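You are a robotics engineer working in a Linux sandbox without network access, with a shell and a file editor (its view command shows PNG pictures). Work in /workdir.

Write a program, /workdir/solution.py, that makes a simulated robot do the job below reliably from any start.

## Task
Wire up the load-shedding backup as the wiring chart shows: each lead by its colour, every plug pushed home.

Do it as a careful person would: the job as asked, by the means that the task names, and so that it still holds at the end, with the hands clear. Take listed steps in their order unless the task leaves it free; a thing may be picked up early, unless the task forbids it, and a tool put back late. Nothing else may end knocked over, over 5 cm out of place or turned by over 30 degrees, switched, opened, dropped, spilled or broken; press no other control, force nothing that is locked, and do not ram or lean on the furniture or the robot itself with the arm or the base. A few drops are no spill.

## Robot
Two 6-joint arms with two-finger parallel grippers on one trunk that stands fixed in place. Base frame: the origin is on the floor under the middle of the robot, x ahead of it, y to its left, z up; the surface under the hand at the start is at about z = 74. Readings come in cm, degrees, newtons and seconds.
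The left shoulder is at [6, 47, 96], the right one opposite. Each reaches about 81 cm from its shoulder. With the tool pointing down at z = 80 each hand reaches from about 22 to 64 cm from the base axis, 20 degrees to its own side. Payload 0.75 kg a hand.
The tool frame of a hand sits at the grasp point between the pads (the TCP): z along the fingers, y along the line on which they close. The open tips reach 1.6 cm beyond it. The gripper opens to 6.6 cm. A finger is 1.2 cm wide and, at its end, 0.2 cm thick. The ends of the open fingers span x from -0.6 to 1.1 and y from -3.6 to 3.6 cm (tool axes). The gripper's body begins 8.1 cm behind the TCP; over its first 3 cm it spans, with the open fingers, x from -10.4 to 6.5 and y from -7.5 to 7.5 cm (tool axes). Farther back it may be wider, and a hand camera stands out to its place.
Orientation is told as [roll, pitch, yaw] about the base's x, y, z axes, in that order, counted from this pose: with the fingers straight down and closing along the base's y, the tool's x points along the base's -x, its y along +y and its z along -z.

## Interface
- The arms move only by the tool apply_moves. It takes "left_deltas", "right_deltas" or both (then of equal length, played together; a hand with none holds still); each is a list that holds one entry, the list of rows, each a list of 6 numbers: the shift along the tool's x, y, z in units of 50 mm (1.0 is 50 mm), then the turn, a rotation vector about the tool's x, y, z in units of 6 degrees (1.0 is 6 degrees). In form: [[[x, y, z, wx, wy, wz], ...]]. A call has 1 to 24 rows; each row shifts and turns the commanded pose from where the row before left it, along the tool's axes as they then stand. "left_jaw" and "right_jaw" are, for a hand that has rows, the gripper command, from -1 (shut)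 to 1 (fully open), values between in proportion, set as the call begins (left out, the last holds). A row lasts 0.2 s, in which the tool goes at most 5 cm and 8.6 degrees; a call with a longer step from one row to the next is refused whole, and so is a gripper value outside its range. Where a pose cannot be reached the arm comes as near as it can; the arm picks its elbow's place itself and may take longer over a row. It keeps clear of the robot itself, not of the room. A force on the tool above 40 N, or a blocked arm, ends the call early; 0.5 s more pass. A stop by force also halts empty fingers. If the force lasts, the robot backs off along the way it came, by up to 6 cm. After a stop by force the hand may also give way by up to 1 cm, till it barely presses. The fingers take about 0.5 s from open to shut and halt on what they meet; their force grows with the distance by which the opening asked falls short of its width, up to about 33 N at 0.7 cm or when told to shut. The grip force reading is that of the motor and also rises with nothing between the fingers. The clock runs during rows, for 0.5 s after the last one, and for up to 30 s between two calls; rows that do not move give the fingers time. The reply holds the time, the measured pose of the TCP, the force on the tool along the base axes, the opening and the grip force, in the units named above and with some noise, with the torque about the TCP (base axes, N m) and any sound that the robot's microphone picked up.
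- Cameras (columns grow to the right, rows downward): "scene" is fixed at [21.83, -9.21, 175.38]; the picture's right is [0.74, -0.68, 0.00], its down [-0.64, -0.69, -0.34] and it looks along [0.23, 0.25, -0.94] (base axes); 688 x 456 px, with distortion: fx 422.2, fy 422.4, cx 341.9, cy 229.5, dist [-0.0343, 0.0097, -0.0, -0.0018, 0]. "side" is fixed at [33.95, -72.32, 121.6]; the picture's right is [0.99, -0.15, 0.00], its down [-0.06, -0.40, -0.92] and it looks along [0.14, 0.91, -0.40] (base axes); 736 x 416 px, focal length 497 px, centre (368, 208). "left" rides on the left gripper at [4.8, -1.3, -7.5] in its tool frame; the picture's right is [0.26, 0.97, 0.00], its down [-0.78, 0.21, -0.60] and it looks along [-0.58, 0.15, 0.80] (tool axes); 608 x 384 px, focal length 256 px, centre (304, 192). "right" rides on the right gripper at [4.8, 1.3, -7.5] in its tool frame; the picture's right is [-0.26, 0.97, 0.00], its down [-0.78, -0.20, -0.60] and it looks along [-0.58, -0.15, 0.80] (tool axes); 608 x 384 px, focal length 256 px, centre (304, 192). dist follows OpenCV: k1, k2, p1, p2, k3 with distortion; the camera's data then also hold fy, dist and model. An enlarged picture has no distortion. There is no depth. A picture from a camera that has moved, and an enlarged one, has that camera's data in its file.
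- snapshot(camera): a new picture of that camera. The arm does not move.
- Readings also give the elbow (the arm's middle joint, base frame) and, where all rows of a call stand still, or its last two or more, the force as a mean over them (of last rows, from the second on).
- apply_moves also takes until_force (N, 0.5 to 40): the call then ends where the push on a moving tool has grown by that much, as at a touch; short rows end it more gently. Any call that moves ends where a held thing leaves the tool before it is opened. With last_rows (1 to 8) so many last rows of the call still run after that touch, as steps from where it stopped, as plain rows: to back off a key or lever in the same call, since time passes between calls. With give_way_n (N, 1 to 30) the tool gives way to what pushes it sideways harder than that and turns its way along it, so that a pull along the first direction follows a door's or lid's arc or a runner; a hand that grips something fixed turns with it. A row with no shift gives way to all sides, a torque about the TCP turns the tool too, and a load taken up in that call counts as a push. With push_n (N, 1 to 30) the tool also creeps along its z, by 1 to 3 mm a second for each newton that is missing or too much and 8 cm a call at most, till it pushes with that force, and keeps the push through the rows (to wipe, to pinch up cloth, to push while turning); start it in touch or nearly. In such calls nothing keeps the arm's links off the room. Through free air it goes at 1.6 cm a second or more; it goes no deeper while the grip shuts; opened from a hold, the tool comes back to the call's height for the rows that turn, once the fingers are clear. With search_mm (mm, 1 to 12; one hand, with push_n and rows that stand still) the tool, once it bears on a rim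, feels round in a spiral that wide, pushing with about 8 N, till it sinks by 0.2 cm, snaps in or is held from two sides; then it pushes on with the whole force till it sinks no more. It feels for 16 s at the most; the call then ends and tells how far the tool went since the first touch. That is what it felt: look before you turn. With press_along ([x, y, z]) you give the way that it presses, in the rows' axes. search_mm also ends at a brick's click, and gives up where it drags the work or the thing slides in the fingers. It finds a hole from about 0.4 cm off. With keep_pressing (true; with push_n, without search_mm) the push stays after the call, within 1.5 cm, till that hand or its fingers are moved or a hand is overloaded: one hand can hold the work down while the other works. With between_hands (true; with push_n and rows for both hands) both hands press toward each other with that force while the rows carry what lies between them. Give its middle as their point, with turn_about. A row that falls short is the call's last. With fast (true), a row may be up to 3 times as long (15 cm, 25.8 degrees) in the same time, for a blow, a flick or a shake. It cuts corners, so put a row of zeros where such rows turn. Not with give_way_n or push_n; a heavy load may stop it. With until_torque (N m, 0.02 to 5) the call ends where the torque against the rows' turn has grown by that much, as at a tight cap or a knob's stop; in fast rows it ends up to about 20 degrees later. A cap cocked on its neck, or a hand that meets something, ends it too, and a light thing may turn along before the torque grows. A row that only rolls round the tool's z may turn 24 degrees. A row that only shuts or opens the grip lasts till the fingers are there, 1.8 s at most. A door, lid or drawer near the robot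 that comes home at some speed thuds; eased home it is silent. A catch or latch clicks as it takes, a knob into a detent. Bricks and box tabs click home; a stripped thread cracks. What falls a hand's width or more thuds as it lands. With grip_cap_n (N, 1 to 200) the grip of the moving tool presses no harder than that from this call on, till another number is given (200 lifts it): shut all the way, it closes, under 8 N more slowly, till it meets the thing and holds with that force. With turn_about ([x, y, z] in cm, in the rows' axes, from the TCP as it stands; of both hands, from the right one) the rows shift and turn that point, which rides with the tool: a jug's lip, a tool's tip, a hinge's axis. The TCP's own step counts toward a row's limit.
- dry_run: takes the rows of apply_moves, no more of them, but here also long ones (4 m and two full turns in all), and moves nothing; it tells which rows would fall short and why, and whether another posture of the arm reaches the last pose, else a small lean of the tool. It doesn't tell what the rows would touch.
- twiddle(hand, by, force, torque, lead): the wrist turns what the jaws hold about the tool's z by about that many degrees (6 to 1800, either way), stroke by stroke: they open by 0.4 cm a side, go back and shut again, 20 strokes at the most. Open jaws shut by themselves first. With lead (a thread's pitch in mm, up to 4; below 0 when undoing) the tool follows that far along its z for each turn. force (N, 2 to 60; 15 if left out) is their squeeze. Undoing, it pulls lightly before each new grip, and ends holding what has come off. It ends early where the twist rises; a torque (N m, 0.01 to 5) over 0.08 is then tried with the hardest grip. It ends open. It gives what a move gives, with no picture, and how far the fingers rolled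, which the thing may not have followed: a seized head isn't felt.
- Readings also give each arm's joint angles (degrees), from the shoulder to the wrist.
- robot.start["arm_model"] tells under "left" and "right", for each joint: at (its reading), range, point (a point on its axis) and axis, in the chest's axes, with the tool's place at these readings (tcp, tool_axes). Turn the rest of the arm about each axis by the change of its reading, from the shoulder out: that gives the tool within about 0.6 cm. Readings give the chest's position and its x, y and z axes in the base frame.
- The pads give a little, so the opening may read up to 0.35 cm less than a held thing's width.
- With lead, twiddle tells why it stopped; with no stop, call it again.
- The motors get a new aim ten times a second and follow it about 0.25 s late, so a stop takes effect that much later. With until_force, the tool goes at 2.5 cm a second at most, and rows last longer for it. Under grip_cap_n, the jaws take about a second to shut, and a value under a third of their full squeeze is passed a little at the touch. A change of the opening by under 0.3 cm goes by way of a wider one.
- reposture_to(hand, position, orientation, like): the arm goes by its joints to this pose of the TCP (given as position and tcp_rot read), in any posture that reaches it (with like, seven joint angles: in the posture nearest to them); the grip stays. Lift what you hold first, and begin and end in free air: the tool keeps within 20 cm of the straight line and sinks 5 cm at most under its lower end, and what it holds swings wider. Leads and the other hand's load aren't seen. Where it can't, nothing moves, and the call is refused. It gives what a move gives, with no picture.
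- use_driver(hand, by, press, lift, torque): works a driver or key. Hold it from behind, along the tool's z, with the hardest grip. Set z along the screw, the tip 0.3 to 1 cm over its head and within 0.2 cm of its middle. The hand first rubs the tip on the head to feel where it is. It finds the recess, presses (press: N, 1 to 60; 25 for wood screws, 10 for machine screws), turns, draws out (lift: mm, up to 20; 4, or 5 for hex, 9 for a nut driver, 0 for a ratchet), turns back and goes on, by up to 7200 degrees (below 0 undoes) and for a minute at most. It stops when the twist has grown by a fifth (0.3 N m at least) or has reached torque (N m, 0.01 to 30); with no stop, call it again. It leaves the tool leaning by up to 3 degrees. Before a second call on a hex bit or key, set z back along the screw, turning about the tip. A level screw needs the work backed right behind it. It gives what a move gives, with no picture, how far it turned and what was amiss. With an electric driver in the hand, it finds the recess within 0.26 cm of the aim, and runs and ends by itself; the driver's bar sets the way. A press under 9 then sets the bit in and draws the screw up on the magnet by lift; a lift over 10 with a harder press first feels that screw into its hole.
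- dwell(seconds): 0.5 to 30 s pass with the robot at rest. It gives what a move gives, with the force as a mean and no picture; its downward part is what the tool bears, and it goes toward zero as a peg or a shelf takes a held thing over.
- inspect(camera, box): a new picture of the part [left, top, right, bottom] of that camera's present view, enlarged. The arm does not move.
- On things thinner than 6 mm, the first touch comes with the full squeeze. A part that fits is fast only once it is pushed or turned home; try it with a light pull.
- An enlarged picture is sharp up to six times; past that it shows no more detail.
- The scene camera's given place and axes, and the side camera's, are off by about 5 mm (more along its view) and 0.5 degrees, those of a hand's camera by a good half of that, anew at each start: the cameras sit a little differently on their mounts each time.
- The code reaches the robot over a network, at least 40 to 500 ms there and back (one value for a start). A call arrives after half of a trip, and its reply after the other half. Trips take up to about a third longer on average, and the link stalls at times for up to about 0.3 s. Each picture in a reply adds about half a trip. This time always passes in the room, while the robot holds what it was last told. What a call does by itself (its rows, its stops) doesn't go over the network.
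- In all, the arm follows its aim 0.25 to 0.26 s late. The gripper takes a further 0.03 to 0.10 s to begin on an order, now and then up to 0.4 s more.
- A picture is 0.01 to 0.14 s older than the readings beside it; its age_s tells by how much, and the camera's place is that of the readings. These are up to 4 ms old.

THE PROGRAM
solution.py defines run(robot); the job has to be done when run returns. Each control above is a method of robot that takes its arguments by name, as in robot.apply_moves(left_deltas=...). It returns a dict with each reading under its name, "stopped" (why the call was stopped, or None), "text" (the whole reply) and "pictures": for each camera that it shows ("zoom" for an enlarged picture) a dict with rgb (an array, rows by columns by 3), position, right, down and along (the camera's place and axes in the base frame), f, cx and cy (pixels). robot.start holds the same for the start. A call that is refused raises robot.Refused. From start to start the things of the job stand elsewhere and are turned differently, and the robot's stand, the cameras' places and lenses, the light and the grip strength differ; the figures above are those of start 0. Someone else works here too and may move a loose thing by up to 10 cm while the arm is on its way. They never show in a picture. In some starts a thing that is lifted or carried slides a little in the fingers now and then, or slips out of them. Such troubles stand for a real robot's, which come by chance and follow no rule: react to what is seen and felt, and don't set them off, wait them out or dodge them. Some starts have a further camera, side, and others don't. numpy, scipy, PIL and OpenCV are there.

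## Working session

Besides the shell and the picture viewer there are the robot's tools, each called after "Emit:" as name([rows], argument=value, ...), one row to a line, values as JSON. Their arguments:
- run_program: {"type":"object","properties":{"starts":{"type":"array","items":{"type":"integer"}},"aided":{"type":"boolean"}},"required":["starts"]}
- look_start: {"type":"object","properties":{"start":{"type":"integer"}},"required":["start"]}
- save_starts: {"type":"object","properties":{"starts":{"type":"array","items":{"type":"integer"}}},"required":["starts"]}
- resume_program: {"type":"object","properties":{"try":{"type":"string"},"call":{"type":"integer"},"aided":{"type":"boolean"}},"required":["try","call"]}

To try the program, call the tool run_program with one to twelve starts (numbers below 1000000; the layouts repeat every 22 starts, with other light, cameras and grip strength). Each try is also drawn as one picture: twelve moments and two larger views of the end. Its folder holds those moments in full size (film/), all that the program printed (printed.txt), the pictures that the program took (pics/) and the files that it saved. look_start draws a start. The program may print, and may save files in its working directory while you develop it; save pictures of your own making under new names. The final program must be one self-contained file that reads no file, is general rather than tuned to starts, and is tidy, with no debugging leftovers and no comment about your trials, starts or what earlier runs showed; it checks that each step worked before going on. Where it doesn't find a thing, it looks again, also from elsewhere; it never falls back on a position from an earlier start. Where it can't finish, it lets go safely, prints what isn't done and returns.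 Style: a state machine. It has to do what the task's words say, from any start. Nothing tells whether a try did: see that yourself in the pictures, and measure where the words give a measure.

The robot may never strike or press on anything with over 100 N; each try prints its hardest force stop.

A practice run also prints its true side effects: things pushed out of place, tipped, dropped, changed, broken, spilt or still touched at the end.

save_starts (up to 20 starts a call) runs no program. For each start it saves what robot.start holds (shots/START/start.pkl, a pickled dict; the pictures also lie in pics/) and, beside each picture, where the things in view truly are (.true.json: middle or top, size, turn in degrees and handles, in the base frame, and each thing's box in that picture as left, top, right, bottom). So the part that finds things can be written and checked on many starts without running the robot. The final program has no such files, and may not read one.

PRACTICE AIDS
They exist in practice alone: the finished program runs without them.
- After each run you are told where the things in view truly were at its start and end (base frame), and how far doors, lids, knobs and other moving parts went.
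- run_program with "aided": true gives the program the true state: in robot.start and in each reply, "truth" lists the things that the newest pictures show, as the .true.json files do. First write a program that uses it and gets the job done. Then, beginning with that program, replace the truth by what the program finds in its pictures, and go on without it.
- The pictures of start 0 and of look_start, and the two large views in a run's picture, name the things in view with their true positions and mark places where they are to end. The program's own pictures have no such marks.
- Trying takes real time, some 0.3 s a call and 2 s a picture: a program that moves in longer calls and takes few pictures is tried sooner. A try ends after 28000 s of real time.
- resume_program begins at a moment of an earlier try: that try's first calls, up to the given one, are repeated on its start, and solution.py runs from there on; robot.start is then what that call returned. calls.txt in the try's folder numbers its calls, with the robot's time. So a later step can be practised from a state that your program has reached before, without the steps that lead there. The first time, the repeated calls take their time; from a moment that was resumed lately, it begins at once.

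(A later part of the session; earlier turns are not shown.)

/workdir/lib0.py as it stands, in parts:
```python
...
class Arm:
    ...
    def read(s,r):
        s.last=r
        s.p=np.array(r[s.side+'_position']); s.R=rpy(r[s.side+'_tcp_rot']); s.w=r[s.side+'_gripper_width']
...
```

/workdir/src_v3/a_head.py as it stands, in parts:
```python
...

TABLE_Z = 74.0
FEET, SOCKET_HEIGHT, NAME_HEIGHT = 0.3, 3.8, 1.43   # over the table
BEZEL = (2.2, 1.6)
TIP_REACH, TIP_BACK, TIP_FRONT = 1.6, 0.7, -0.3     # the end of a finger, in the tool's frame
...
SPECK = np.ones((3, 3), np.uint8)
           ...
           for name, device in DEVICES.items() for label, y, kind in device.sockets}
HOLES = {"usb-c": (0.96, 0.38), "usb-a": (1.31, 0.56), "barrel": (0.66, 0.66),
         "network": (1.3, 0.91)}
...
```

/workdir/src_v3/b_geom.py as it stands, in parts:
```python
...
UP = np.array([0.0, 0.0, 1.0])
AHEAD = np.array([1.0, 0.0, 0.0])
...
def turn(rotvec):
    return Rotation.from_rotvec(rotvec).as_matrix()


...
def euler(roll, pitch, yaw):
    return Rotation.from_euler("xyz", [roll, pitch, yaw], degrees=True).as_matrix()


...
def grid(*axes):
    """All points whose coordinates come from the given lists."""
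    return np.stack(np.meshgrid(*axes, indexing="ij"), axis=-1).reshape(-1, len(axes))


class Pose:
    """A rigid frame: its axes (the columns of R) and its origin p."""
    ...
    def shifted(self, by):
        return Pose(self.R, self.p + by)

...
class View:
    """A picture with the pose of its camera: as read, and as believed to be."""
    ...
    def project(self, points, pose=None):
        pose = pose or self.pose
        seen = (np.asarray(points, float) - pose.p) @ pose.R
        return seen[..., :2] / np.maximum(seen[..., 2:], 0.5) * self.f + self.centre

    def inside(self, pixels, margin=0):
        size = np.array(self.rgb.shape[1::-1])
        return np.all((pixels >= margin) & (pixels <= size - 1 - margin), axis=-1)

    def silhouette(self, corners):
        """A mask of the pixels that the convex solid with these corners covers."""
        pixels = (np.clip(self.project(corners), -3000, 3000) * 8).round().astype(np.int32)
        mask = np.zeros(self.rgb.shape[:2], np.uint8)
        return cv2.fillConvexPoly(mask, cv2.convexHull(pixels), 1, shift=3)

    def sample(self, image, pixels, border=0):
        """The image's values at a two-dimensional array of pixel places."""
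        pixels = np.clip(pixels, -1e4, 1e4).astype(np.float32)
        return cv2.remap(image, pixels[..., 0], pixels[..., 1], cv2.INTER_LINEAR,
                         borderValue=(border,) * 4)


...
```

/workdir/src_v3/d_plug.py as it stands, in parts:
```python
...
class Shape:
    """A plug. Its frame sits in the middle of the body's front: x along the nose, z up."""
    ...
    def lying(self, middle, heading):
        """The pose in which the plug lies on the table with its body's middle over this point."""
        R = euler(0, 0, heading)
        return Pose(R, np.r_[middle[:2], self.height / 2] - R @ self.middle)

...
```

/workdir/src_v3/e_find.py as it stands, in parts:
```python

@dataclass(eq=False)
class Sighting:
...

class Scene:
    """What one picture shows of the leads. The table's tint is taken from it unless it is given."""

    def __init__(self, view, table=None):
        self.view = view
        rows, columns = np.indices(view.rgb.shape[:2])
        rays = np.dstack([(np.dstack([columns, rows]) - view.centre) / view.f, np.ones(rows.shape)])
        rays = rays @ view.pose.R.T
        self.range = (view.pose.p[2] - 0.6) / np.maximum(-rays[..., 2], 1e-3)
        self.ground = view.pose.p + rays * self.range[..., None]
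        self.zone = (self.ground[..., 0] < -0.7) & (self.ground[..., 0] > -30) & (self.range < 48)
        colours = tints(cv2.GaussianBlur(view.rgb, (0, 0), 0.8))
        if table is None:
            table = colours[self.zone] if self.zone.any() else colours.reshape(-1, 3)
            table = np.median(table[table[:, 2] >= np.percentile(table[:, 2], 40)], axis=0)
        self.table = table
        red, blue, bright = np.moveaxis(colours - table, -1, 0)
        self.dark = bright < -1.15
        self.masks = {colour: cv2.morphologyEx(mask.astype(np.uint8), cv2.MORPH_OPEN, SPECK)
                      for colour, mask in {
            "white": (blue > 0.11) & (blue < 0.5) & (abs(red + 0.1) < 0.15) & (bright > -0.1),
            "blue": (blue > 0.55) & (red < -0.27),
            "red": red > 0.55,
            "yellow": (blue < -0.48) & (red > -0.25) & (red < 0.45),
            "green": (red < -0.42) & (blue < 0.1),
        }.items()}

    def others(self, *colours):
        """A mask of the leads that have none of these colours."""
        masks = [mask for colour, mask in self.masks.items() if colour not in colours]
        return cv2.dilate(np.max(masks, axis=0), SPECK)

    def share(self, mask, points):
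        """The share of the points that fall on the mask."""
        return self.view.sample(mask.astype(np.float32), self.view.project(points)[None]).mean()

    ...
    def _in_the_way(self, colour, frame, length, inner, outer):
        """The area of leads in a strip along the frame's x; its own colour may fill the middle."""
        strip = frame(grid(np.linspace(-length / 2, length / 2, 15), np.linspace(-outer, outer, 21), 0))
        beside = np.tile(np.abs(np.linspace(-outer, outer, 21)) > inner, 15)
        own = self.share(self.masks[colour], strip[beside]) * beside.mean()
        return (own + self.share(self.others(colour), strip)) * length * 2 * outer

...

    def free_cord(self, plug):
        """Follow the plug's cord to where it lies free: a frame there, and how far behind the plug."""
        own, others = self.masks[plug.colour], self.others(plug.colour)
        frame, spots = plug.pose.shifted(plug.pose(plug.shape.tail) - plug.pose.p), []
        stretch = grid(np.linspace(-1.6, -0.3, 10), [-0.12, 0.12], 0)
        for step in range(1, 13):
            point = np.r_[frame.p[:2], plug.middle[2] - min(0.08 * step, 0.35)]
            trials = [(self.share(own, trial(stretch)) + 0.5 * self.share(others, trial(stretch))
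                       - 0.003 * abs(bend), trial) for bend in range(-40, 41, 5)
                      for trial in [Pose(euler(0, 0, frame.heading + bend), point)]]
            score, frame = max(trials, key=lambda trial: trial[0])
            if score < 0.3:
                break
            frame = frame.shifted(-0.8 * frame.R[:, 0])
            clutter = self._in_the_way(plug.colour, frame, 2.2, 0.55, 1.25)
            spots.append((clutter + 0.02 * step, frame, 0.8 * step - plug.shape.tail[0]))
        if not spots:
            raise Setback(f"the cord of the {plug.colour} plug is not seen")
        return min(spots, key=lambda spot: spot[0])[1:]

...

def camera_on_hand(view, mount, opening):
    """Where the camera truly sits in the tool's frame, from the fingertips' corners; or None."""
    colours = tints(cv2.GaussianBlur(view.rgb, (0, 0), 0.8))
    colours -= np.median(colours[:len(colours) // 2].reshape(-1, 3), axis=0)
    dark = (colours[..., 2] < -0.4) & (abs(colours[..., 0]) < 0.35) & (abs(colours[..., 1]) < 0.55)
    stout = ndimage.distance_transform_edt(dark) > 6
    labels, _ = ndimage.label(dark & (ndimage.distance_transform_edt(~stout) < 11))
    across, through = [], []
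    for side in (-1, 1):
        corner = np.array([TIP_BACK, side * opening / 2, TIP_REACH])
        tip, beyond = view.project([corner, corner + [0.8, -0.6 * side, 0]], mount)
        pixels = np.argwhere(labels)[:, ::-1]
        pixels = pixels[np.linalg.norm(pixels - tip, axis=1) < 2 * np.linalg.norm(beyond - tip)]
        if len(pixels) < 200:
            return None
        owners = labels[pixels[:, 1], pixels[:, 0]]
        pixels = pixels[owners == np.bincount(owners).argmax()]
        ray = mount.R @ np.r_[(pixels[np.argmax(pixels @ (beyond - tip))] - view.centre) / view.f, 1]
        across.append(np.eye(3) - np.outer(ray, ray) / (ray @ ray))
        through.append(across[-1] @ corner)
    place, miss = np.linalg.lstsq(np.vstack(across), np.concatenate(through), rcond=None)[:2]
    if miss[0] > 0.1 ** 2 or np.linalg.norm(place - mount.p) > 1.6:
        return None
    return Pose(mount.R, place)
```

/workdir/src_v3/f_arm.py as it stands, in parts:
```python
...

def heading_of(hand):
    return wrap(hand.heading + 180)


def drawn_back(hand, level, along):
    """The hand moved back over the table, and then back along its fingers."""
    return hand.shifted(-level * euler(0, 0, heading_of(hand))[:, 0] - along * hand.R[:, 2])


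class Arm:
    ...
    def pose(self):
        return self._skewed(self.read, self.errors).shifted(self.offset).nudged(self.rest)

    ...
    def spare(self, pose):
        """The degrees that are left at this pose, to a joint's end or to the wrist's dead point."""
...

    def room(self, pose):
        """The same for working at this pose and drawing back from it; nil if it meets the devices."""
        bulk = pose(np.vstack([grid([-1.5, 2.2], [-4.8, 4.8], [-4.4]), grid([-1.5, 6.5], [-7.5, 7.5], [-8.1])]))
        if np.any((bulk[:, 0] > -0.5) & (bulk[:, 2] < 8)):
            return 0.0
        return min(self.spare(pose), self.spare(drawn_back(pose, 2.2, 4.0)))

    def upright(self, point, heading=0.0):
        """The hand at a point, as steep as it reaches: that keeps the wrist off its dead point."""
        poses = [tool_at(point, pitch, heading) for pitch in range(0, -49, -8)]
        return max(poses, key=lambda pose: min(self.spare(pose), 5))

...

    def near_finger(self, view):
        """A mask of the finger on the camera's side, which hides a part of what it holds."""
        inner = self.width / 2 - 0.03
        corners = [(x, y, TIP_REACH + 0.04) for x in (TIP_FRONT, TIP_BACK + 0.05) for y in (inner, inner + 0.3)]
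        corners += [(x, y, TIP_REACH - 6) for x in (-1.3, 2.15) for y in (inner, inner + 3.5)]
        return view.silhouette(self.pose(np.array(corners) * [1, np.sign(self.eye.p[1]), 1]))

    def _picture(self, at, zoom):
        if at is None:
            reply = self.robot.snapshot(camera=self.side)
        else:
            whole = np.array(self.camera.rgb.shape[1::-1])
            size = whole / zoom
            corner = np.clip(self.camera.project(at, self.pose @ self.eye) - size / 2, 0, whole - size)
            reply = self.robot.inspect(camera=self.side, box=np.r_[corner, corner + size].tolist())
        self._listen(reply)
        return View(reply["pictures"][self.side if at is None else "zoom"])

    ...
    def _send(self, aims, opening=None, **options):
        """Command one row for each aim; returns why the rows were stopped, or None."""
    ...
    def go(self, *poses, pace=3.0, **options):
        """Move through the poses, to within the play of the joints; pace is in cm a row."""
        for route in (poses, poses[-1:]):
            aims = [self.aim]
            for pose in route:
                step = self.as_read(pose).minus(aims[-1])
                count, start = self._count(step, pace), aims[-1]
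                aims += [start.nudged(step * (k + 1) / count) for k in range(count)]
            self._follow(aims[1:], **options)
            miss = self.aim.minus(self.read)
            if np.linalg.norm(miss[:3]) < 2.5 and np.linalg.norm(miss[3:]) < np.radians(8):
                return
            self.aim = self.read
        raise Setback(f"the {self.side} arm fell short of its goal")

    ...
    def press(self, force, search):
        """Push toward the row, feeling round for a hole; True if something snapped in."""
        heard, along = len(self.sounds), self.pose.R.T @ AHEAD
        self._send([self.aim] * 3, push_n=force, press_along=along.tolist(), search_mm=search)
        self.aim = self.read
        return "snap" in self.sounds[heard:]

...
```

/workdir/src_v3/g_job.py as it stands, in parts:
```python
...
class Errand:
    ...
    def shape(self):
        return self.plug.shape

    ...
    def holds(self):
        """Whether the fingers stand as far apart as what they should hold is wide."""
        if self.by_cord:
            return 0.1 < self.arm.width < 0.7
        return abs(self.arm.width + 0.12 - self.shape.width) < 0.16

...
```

View /workdir/tmp/a.png

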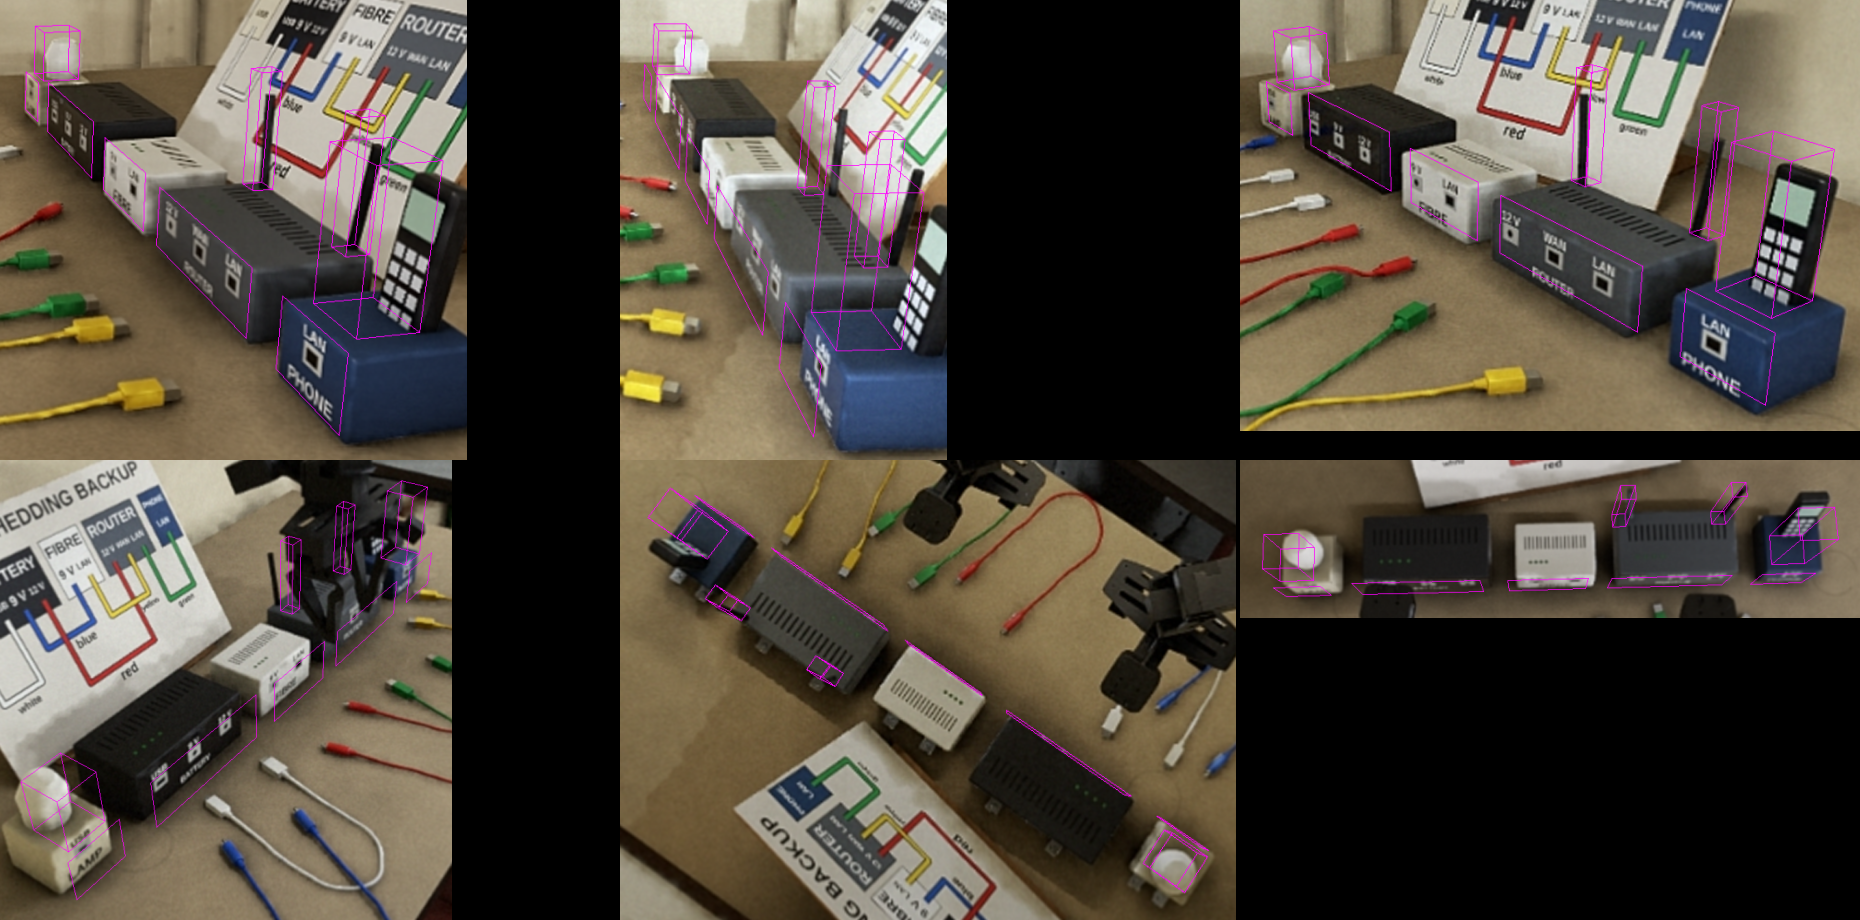

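```bash
cd /workdir && python3 - <<'E'
import re
def sub(f,a,b,n=1):
    s=open(f).read(); assert s.count(a)>=1,(f,a[:60]); open(f,'w').write(s.replace(a,b,n))
f='src/a_head.py'
sub(f,'''TABLE_Z = 74.0
''','''TABLE_Z, TABLE_DEPTH = 74.0, 30.0                   # the depth is from the fronts to the near edge
CORD_LENGTH = 41.0
''')
sub(f,'''HOLES = {''','''# What the hand must keep out of, by opposite corners: the boxes, the bulb, the handset, the aerials.
FURNITURE = [((-0.4, -42, -9), (30, 43, 7.6)), ((0.8, 34, 0), (30, 41, 12)),
             ((4.4, -40, 0), (30, -32, 16.2)), ((7.5, -42, 0), (30, 43, 30))]
HOLES = {''')

f='src/d_plug.py'
s=open(f).read(); i=s.index('@dataclass(eq=False)'); open(f,'w').write(s[:i].rstrip()+'\n')

f='src/e_find.py'
s=open(f).read()
head='''

# ---------------------------------------------------------------------------- the leads

@dataclass(frozen=True)
class Spot:
    """A place on a cord: a frame with its x toward the plug, and how far behind the plug's front."""
    frame: Pose
    behind: float


@dataclass(eq=False)
class Sighting:
    """A plug seen lying on the table, and what is known of its cord."""
    colour: str
    shape: Shape
    pose: Pose
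    score: float = 1.0
    cord: tuple = ()        # spots along the cord
    under: tuple = ()       # where the cord runs under other leads: how far behind, their colour
    scene: "Scene" = None   # a view from above, for as long as nothing has been moved since

    @property
    def middle(self):
        return self.pose(self.shape.middle)

    @property
    def level(self):
        return self.shape.lying(self.middle, self.pose.heading)


def from_above(views, hidden, y):
    """The table about this y as if seen straight down, pieced from views taken at one place."""
    scale, half, eye = 14, 26, views[0].pose.p
    table = grid(-np.arange(0, TABLE_DEPTH, 1 / scale), y + half - np.arange(2 * half * scale) / scale, 0.3)
    table = table.reshape(-1, 2 * half * scale, 3)
    rgb, filled = np.zeros(table.shape), np.zeros(table.shape[:2], bool)
    for view, mask in zip(views, hidden):
        pixels = view.project(table)
        shown = view.inside(pixels) & (view.sample(mask, pixels) == 0)
        part = view.sample(view.rgb, pixels) + 0.5
        if np.any(shown & filled):
            part *= np.median(rgb[shown & filled] / part[shown & filled], axis=0)
        rgb[shown & ~filled] = part[shown & ~filled]
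        filled |= shown
    return View({"rgb": np.minimum(rgb, 255), "f": scale * (eye[2] - 0.3), "position": eye,
                 "cx": (y + half - eye[1]) * scale + 0.5, "cy": 0.5 - eye[0] * scale,
                 "right": [0, -1, 0], "down": -AHEAD, "along": -UP})
'''
s=head+'\n'+s[s.index('\nclass Scene'):]
open(f,'w').write(s)
sub(f,'''        self.zone = (self.ground[..., 0] < -0.7) & (self.ground[..., 0] > -30) & (self.range < 48)
''','''        on_table = self.ground[..., 0] > -TABLE_DEPTH
        self.zone = on_table & (self.ground[..., 0] < -0.7) & (self.range < 48)
''')
sub(f,'''        self.masks = {colour: cv2.morphologyEx(mask.astype(np.uint8), cv2.MORPH_OPEN, SPECK)
                      for colour, mask in {
            "white": (blue > 0.11) & (blue < 0.5) & (abs(red + 0.1) < 0.15) & (bright > -0.1),
            "blue": (blue > 0.55) & (red < -0.27),
            "red": red > 0.55,
            "yellow": (blue < -0.48) & (red > -0.25) & (red < 0.45),
            "green": (red < -0.42) & (blue < 0.1),
        }.items()}
''','''        masks = {
            "white": (blue > 0.11) & (blue < 0.5) & (abs(red + 0.1) < 0.15) & (bright > -0.1),
            "blue": (blue > 0.5) & (red < -0.16),
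            "red": (red > 0.55) & on_table,
            "yellow": (blue < -0.48) & (red > -0.25) & (red < 0.45),
            "green": (red < -0.42) & (blue < 0.1),
        }
        self.masks = {colour: cv2.morphologyEx(mask.astype(np.uint8), cv2.MORPH_OPEN, SPECK)
                      for colour, mask in masks.items()}
        self.bare = (self.others() == 0) & ~self.dark
''')
s=open(f).read()
i=s.index('    def free_cord'); j=s.index('def camera_on_hand')
s=s[:i]+'''    def clutter(self, colour, spot):
        """The area of other cords where the fingers would come down to pinch this one."""
        return self._in_the_way(colour, spot.frame, 2.4, 0.6, 1.3)

    def vacated(self, plug):
        """Whether the table is seen bare where the plug lay."""
        return self.share(self.bare, plug.pose(grid([-2.4, -1.4, -0.4], [-0.3, 0.3], 0))) > 0.8

    def follow(self, plug):
        """Spots along the plug's cord: the smooth line from its tail that keeps best to its colour."""
        stride, bends = 0.4, np.radians(np.arange(-18, 19, 6))
        worth = np.where(self.masks[plug.colour], 1, np.where(self.others(plug.colour), -0.25, -1))
        worth = cv2.GaussianBlur(worth.astype(np.float32), (0, 0), 1.2)
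        best = np.r_[plug.pose(plug.shape.tail)[:2], np.radians(plug.pose.heading)][None]
        lines, totals, record = best[None], np.zeros(1), 0
        for _ in range(round(0.6 * CORD_LENGTH / stride)):
            lines, bend = np.repeat(lines, len(bends), axis=0), np.tile(bends, len(totals))
            heading = lines[:, -1, 2] + bend
            ends = np.c_[lines[:, -1, :2] - stride * np.c_[np.cos(heading), np.sin(heading)], heading]
            gain = self.view.sample(worth, self.view.project(ends * [1, 1, 0] + 0.3 * UP)[None], -1)[0]
            totals = np.repeat(totals, len(bends)) + gain - 3 * bend ** 2
            order = np.argsort(-totals)
            distinct = np.unique((ends[order] / 0.13).round(), axis=0, return_index=True)[1]
            kept = order[np.sort(distinct)][:400]
            lines, totals = np.concatenate([lines, ends[:, None]], axis=1)[kept], totals[kept]
            if totals[0] < record - 3.5:
                break
            if totals[0] > record:
                best, record = lines[0], totals[0]
        headings = ndimage.gaussian_filter1d(best[:, 2], 1.5, mode="nearest")
        return tuple(Spot(Pose(turn(heading * UP), [x, y, Shape.CORD]), k * stride - plug.shape.tail[0])
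                     for k, ((x, y, _), heading) in enumerate(zip(best, headings)))

    def covers(self, plug):
        """Where other leads lie across the plug's cord: how far behind the plug, and their colours."""
        stretch = grid(np.linspace(-0.3, 0.3, 7), 0, 0)
        return tuple((spot.behind, colour) for spot in plug.cord for colour, mask in self.masks.items()
                     if colour != plug.colour and self.share(mask, spot.frame(stretch)) > 0.2)

    def cord_near(self, colour, spot):
        """The spot moved sideways and turned onto the cord as this picture shows it; or None."""
        stretch = grid(np.linspace(-1.2, 1.2, 9), [-0.2, 0, 0.2], 0)
        trials = [(spot.frame @ Pose(euler(0, 0, angle), [0, aside, 0]), abs(aside) + abs(angle) / 30)
                  for aside, angle in grid(np.arange(-1.2, 1.21, 0.08), np.arange(-20, 21, 5))]
        own = self.masks[colour].astype(np.float32)
        frame = max(trials, key=lambda trial: self.share(own, trial[0](stretch)) - 0.05 * trial[1])[0]
        return Spot(frame, spot.behind) if self.share(own, frame(stretch)) > 0.55 else None

    def clearance(self, points):
        """How far each point of the table is from any lead and from what the picture hides."""
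        taken = ~self.bare
        taken[[0, -1]] = taken[:, [0, -1]] = True
        distance = cKDTree(self.ground[taken][::3, :2]).query(points[..., :2])[0]
        return distance * self.view.inside(self.view.project(points))


'''+s[j:]
s=s.replace("mask.astype(np.float32), self.view.project(points)[None]).mean()","np.asarray(mask, np.float32), self.view.project(points)[None]).mean()")
open(f,'w').write(s)

f='src/f_arm.py'
sub(f,'''def heading_of(hand):''','''# Points on the half-open fingers, on the gripper's body and on the motor that stands out from it.
HAND = np.vstack([
    *(grid([TIP_FRONT - 0.17 * up, TIP_BACK + 0.23 * up], np.linspace(-1, 1, 7) * (1.6 + 0.53 * up),
           TIP_REACH - up) for up in range(7)),
    grid([-1.5, 6.5], [-7.5, 0, 7.5], -8.1), grid([-10.4, -8, -5], [-3.5, 0, 3.5], [-8.1, -11])])


def heading_of(hand):''')
s=open(f).read(); i=s.index('    def room('); j=s.index('    def upright')
s=s[:i]+'''    def room(self, pose, obstacles):
        """The same for working at this pose and drawing back from it; nil if it meets an obstacle."""
        points = pose(HAND)[:, None]
        if np.all((points > obstacles[:, 0]) & (points < obstacles[:, 1]), axis=2).any():
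            return 0.0
        return min(self.spare(pose), self.spare(drawn_back(pose, 2.2, 4.0)))

'''+s[j:]
i=s.index('    def near_finger'); j=s.index('    def _picture')
s=s[:i]+'''    def _finger(self, view, side, margin):
        inner, tip = self.width / 2 - margin, TIP_REACH + margin
        corners = np.vstack([grid([TIP_FRONT - margin, TIP_BACK + margin], [inner, inner + 0.3 + margin], tip),
                             grid([-1.3 - margin, 2.1 + margin], [inner, inner + 3.5 + margin], tip - 6)])
        return view.silhouette(self.pose(corners * [1, side, 1]))

    def near_finger(self, view):
        """A mask of the finger on the camera's side, which hides a part of what it holds."""
        return self._finger(view, np.sign(self.eye.p[1]), 0.04)

    def fingers(self, view):
        """A generous mask of both fingers."""
        return self._finger(view, 1, 0.2) | self._finger(view, -1, 0.2)

'''+s[j:]
open(f,'w').write(s)
sub(f,"np.linalg.norm(miss[:3]) < 2.5 and np.linalg.norm(miss[3:]) < np.radians(8)","np.linalg.norm(miss[:3]) < 4 and np.linalg.norm(miss[3:]) < np.radians(9)")
sub(f,'''        heard, along = len(self.sounds), self.pose.R.T @ AHEAD
        self._send([self.aim] * 3, push_n=force, press_along=along.tolist(), search_mm=search)
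        self.aim = self.read
''','''        heard, along, before = len(self.sounds), self.pose.R.T @ AHEAD, self.read
        if not self._send([self.aim] * 3, push_n=force, press_along=along.tolist(), search_mm=search):
            self.aim = self.aim.shifted(self.read.p - before.p)
''')
E
grep -h "hold s" runs/023*/trace.txt | awk '{s=substr($2,2); n=$0; sub(/.*nose \[/,"",n); split(n,a," "); k=(a[1]<-2.3)?"far":"near"; c[k]++; if(s<0.65)b[k]++; if(s<0.75)d[k]++} END{for(k in c)print k,c[k],b[k],d[k]}'; grep -h -B3 -A6 " no [0-9]*s" runs/023_start6/trace.txt runs/023_start12/trace.txt | cut -c1-170
```

```text
near 85 3 9
far 83  1
   hold s0.77 [-0.11 -0.02 0.05] pitch -2 nose [-3.57 -0.41 0.51] [-0.6 -2.8 0.7] pic 33
   bear n10 [0.02 -0.01 0.02] pic 34
   hold s0.65 [-0.13 -0.01 -0.03] pitch 0 nose [-1.12 0.02 -0.08] [-0.2 2.5 0.5] pic 35
   press (20, 6) from [-0.28 0.05 -0.04] went [0.41 -0.45 0.34] no 18s q45 [-10.4  31.1]  
   hold s0.88 [-0.21 0.04 -0.20] pitch 5 nose [-0.06 -0.25 -0.10] [1.8 10.5 2.1] pic 36
   miss push [-1.81 1.13 -1.88 0.01 0.07 0.02] at [-4.0 36.4 9.1] rows 7 call 115 q [ 10.5  18.7   0.  120.2 -23.2  11.9  27.1] | 
   bear n30 [-0.06 0.01 -0.02] pic 37
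   hold s0.75 [-0.19 0.02 -0.20] pitch 4 nose [-3.48 -0.17 1.19] [-0.4 -2.2 -0.7] pic 38
   bear n8 [0.04 -0.04 -0.02] pic 39
   hold s0.74 [-0.20 0.01 -0.22] pitch 5 nose [-1.17 -0.08 -0.03] [0.1 0.6 0.1] pic 40
--
   hold s0.93 [-0.14 -0.01 -0.16] pitch -1 nose [-3.49 0.05 0.04] [0.4 -1.3 -0.6] pic 16
   bear n22 [0.04 -0.02 0.11] pic 17
   hold s0.83 [-0.17 -0.00 -0.13] pitch -1 nose [-1.26 -0.09 0.21] [-0.2 0.9 0.7] pic 18
   press (20, 6) from [-0.12 0.01 0.02] went [1.66 -0.34 2.40] no 10s q45 [-9.8 72.7]  
   hold s0.20 [-0.17 -0.00 -0.13] pitch -1 nose [1.57 -0.38 2.50] [-1.0 -0.8 -0.5] pic 19
   press (30, 2) from [1.55 -0.34 2.46] went [0.12 0.18 0.01] no 5s q45 [-8.7 72.9]  
   hold s0.41 [-0.17 -0.00 -0.13] pitch -1 nose [1.69 -0.23 2.50] [-1.5 -0.0 -0.8] pic 20
   miss release [-0.47 -1.18 3.49 -0.03 -0.02 -0.01] at [-0.8 4.4 7.6] rows 3 call 67 q [45.3 64.   0.  31.6 -9.4 71.  49.8] | 
   gap FIBRE 9 V inf n62 s0.41 pic 22
The blue plug is not home in FIBRE 9 V.
-- survey t 119.4 pic 22
== blue -> FIBRE 9 V at [-1.8 3.2] h -16 t 127.7 call 75 Traceback (most recent call last):
  File "<stdin>", line 15, in <module>
ValueError: substring not found
```

```bash
cd /workdir && head -5 src/e_find.py; tail -3 src/d_plug.py; python3 - <<'E'
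import re
def sub(f,a,b,n=1):
    s=open(f).read(); assert s.count(a)>=1,(f,a[:60]); open(f,'w').write(s.replace(a,b,n))
f='src/e_find.py'
s=open(f).read()
head='''

# ---------------------------------------------------------------------------- the leads

@dataclass(frozen=True)
class Spot:
    """A place on a cord: a frame with its x toward the plug, and how far behind the plug's front."""
    frame: Pose
    behind: float


@dataclass(eq=False)
class Sighting:
    """A plug seen lying on the table, and what is known of its cord."""
    colour: str
    shape: Shape
    pose: Pose
    score: float = 1.0
    cord: tuple = ()        # spots along the cord
    under: tuple = ()       # where the cord runs under other leads: how far behind, their colour
    scene: "Scene" = None   # a view from above, for as long as nothing has been moved since

    @property
    def middle(self):
        return self.pose(self.shape.middle)

    @property
    def level(self):
        return self.shape.lying(self.middle, self.pose.heading)


def from_above(views, hidden, y):
    """The table about this y as if seen straight down, pieced from views taken at one place."""
    scale, half, eye = 14, 26, views[0].pose.p
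    table = grid(-np.arange(0, TABLE_DEPTH, 1 / scale), y + half - np.arange(2 * half * scale) / scale, 0.3)
    table = table.reshape(-1, 2 * half * scale, 3)
    rgb, filled = np.zeros(table.shape), np.zeros(table.shape[:2], bool)
    for view, mask in zip(views, hidden):
        pixels = view.project(table)
        shown = view.inside(pixels) & (view.sample(mask, pixels) == 0)
        part = view.sample(view.rgb, pixels) + 0.5
        if np.any(shown & filled):
            part *= np.median(rgb[shown & filled] / part[shown & filled], axis=0)
        rgb[shown & ~filled] = part[shown & ~filled]
        filled |= shown
    return View({"rgb": np.minimum(rgb, 255), "f": scale * (eye[2] - 0.3), "position": eye,
                 "cx": (y + half - eye[1]) * scale + 0.5, "cy": 0.5 - eye[0] * scale,
                 "right": [0, -1, 0], "down": -AHEAD, "along": -UP})
'''
s=head+'\n'+s[s.index('\nclass Scene'):]
open(f,'w').write(s)
sub(f,'''        self.zone = (self.ground[..., 0] < -0.7) & (self.ground[..., 0] > -30) & (self.range < 48)
''','''        on_table = self.ground[..., 0] > -TABLE_DEPTH
        self.zone = on_table & (self.ground[..., 0] < -0.7) & (self.range < 48)
''')
sub(f,'''        self.masks = {colour: cv2.morphologyEx(mask.astype(np.uint8), cv2.MORPH_OPEN, SPECK)
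                      for colour, mask in {
            "white": (blue > 0.11) & (blue < 0.5) & (abs(red + 0.1) < 0.15) & (bright > -0.1),
            "blue": (blue > 0.55) & (red < -0.27),
            "red": red > 0.55,
            "yellow": (blue < -0.48) & (red > -0.25) & (red < 0.45),
            "green": (red < -0.42) & (blue < 0.1),
        }.items()}
''','''        masks = {
            "white": (blue > 0.11) & (blue < 0.5) & (abs(red + 0.1) < 0.15) & (bright > -0.1),
            "blue": (blue > 0.5) & (red < -0.16),
            "red": (red > 0.55) & on_table,
            "yellow": (blue < -0.48) & (red > -0.25) & (red < 0.45),
            "green": (red < -0.42) & (blue < 0.1),
        }
        self.masks = {colour: cv2.morphologyEx(mask.astype(np.uint8), cv2.MORPH_OPEN, SPECK)
                      for colour, mask in masks.items()}
        self.bare = (self.others() == 0) & ~self.dark
''')
s=open(f).read()
i=s.index('    def free_cord'); j=s.index('def camera_on_hand')
s=s[:i]+'''    def clutter(self, colour, spot):
        """The area of other cords where the fingers would come down to pinch this one."""
        return self._in_the_way(colour, spot.frame, 2.4, 0.6, 1.3)

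    def vacated(self, plug):
        """Whether the table is seen bare where the plug lay."""
        return self.share(self.bare, plug.pose(grid([-2.4, -1.4, -0.4], [-0.3, 0.3], 0))) > 0.8

    def follow(self, plug):
        """Spots along the plug's cord: the smooth line from its tail that keeps best to its colour."""
        stride, bends = 0.4, np.radians(np.arange(-18, 19, 6))
        worth = np.where(self.masks[plug.colour], 1, np.where(self.others(plug.colour), -0.25, -1))
        worth = cv2.GaussianBlur(worth.astype(np.float32), (0, 0), 1.2)
        best = np.r_[plug.pose(plug.shape.tail)[:2], np.radians(plug.pose.heading)][None]
        lines, totals, record = best[None], np.zeros(1), 0
        for _ in range(round(0.6 * CORD_LENGTH / stride)):
            lines, bend = np.repeat(lines, len(bends), axis=0), np.tile(bends, len(totals))
            heading = lines[:, -1, 2] + bend
            ends = np.c_[lines[:, -1, :2] - stride * np.c_[np.cos(heading), np.sin(heading)], heading]
            gain = self.view.sample(worth, self.view.project(ends * [1, 1, 0] + 0.3 * UP)[None], -1)[0]
            totals = np.repeat(totals, len(bends)) + gain - 3 * bend ** 2
            order = np.argsort(-totals)
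            distinct = np.unique((ends[order] / 0.13).round(), axis=0, return_index=True)[1]
            kept = order[np.sort(distinct)][:400]
            lines, totals = np.concatenate([lines, ends[:, None]], axis=1)[kept], totals[kept]
            if totals[0] < record - 3.5:
                break
            if totals[0] > record:
                best, record = lines[0], totals[0]
        headings = ndimage.gaussian_filter1d(best[:, 2], 1.5, mode="nearest")
        return tuple(Spot(Pose(turn(heading * UP), [x, y, Shape.CORD]), k * stride - plug.shape.tail[0])
                     for k, ((x, y, _), heading) in enumerate(zip(best, headings)))

    def covers(self, plug):
        """Where other leads lie across the plug's cord: how far behind the plug, and their colours."""
        stretch = grid(np.linspace(-0.3, 0.3, 7), 0, 0)
        return tuple((spot.behind, colour) for spot in plug.cord for colour, mask in self.masks.items()
                     if colour != plug.colour and self.share(mask, spot.frame(stretch)) > 0.2)

    def cord_near(self, colour, spot):
        """The spot moved sideways and turned onto the cord as this picture shows it; or None."""
        stretch = grid(np.linspace(-1.2, 1.2, 9), [-0.2, 0, 0.2], 0)
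        trials = [(spot.frame @ Pose(euler(0, 0, angle), [0, aside, 0]), abs(aside) + abs(angle) / 30)
                  for aside, angle in grid(np.arange(-1.2, 1.21, 0.08), np.arange(-20, 21, 5))]
        own = self.masks[colour].astype(np.float32)
        frame = max(trials, key=lambda trial: self.share(own, trial[0](stretch)) - 0.05 * trial[1])[0]
        return Spot(frame, spot.behind) if self.share(own, frame(stretch)) > 0.55 else None

    def clearance(self, points):
        """How far each point of the table is from any lead and from what the picture hides."""
        taken = ~self.bare
        taken[[0, -1]] = taken[:, [0, -1]] = True
        distance = cKDTree(self.ground[taken][::3, :2]).query(points[..., :2])[0]
        return distance * self.view.inside(self.view.project(points))


'''+s[j:]
s=s.replace("mask.astype(np.float32), self.view.project(points)[None]).mean()","np.asarray(mask, np.float32), self.view.project(points)[None]).mean()")
open(f,'w').write(s)

f='src/f_arm.py'
sub(f,'''def heading_of(hand):''','''# Points on the half-open fingers, on the gripper's body and on the motor that stands out from it.
HAND = np.vstack([
    *(grid([TIP_FRONT - 0.17 * up, TIP_BACK + 0.23 * up], np.linspace(-1, 1, 7) * (1.6 + 0.53 * up),
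           TIP_REACH - up) for up in range(7)),
    grid([-1.5, 6.5], [-7.5, 0, 7.5], -8.1), grid([-10.4, -8, -5], [-3.5, 0, 3.5], [-8.1, -11])])


def heading_of(hand):''')
s=open(f).read(); i=s.index('    def room('); j=s.index('    def upright')
s=s[:i]+'''    def room(self, pose, obstacles):
        """The same for working at this pose and drawing back from it; nil if it meets an obstacle."""
        points = pose(HAND)[:, None]
        if np.all((points > obstacles[:, 0]) & (points < obstacles[:, 1]), axis=2).any():
            return 0.0
        return min(self.spare(pose), self.spare(drawn_back(pose, 2.2, 4.0)))

'''+s[j:]
i=s.index('    def near_finger'); j=s.index('    def _picture')
s=s[:i]+'''    def _finger(self, view, side, margin):
        inner, tip = self.width / 2 - margin, TIP_REACH + margin
        corners = np.vstack([grid([TIP_FRONT - margin, TIP_BACK + margin], [inner, inner + 0.3 + margin], tip),
                             grid([-1.3 - margin, 2.1 + margin], [inner, inner + 3.5 + margin], tip - 6)])
        return view.silhouette(self.pose(corners * [1, side, 1]))

    def near_finger(self, view):
        """A mask of the finger on the camera's side, which hides a part of what it holds."""
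        return self._finger(view, np.sign(self.eye.p[1]), 0.04)

    def fingers(self, view):
        """A generous mask of both fingers."""
        return self._finger(view, 1, 0.2) | self._finger(view, -1, 0.2)

'''+s[j:]
open(f,'w').write(s)
sub(f,"np.linalg.norm(miss[:3]) < 2.5 and np.linalg.norm(miss[3:]) < np.radians(8)","np.linalg.norm(miss[:3]) < 4 and np.linalg.norm(miss[3:]) < np.radians(9)")
sub(f,'''        heard, along = len(self.sounds), self.pose.R.T @ AHEAD
        self._send([self.aim] * 3, push_n=force, press_along=along.tolist(), search_mm=search)
        self.aim = self.read
''','''        heard, along, before = len(self.sounds), self.pose.R.T @ AHEAD, self.read
        if not self._send([self.aim] * 3, push_n=force, press_along=along.tolist(), search_mm=search):
            self.aim = self.aim.shifted(self.read.p - before.p)
''')
E
grep -n "FURNITURE\|TABLE_DEPTH" src/a_head.py; grep -h "press (" runs/023*/trace.txt | awk '{print}' | sed 's/.*went \[//; s/\].*q45//' | awk '{d=sqrt($2*$2+$3*$3); if(d>0.35) print d,$0}' | cut -c1-60; grep -h -A1 "hold s0.[0-6]" runs/023*/trace.txt | cut -c1-140
```

```text
@dataclass(eq=False)
class Sighting:
    """A plug seen lying on the table."""
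    colour: str
            best = trial if trial[1] > best[1] + 0.08 else best
        return best

18:TABLE_Z, TABLE_DEPTH = 74.0, 30.0                   # the depth is from the fronts to the near edge
61:FURNITURE = [((-0.4, -42, -9), (30, 43, 7.6)), ((0.8, 34, 0), (30, 41, 12)),
2.42396 1.66 -0.34 2.40 [-9.8 72.7]  
0.411096 1.36 0.41 0.03 [-28.6  45.3]  
0.564004 0.41 -0.45 0.34 [-10.4  31.1]  
0.395601 0.72 -0.14 -0.37 [-18.3  16.5]  
   hold s0.62 [-0.12 -0.01 -0.07] pitch 1 nose [-1.30 -0.06 0.01] [0.3 -0.3 0.1] pic 15
   press (20, 6) from [-0.09 -0.13 0.03] went [0.81 0.10 0.03] SNAP 9s q45 [-26.6  29.8]  
--
   hold s0.20 [-0.17 -0.00 -0.13] pitch -1 nose [1.57 -0.38 2.50] [-1.0 -0.8 -0.5] pic 19
   press (30, 2) from [1.55 -0.34 2.46] went [0.12 0.18 0.01] no 5s q45 [-8.7 72.9]  
   hold s0.41 [-0.17 -0.00 -0.13] pitch -1 nose [1.69 -0.23 2.50] [-1.5 -0.0 -0.8] pic 20
   miss release [-0.47 -1.18 3.49 -0.03 -0.02 -0.01] at [-0.8 4.4 7.6] rows 3 call 67 q [45.3 64.   0.  31.6 -9.4 71.  49.8] | 
--
   hold s0.65 [-0.13 -0.01 -0.03] pitch 0 nose [-1.12 0.02 -0.08] [-0.2 2.5 0.5] pic 35
   press (20, 6) from [-0.28 0.05 -0.04] went [0.41 -0.45 0.34] no 18s q45 [-10.4  31.1]  
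--
   hold s0.65 [-0.01 -0.02 -0.01] pitch -0 nose [-1.32 -0.09 -0.17] [-0.3 -0.3 0.1] pic 49
   press (20, 6) from [-0.14 0.10 0.05] went [0.93 -0.17 -0.05] SNAP 4s q45 [-20.3  32.1]  
```

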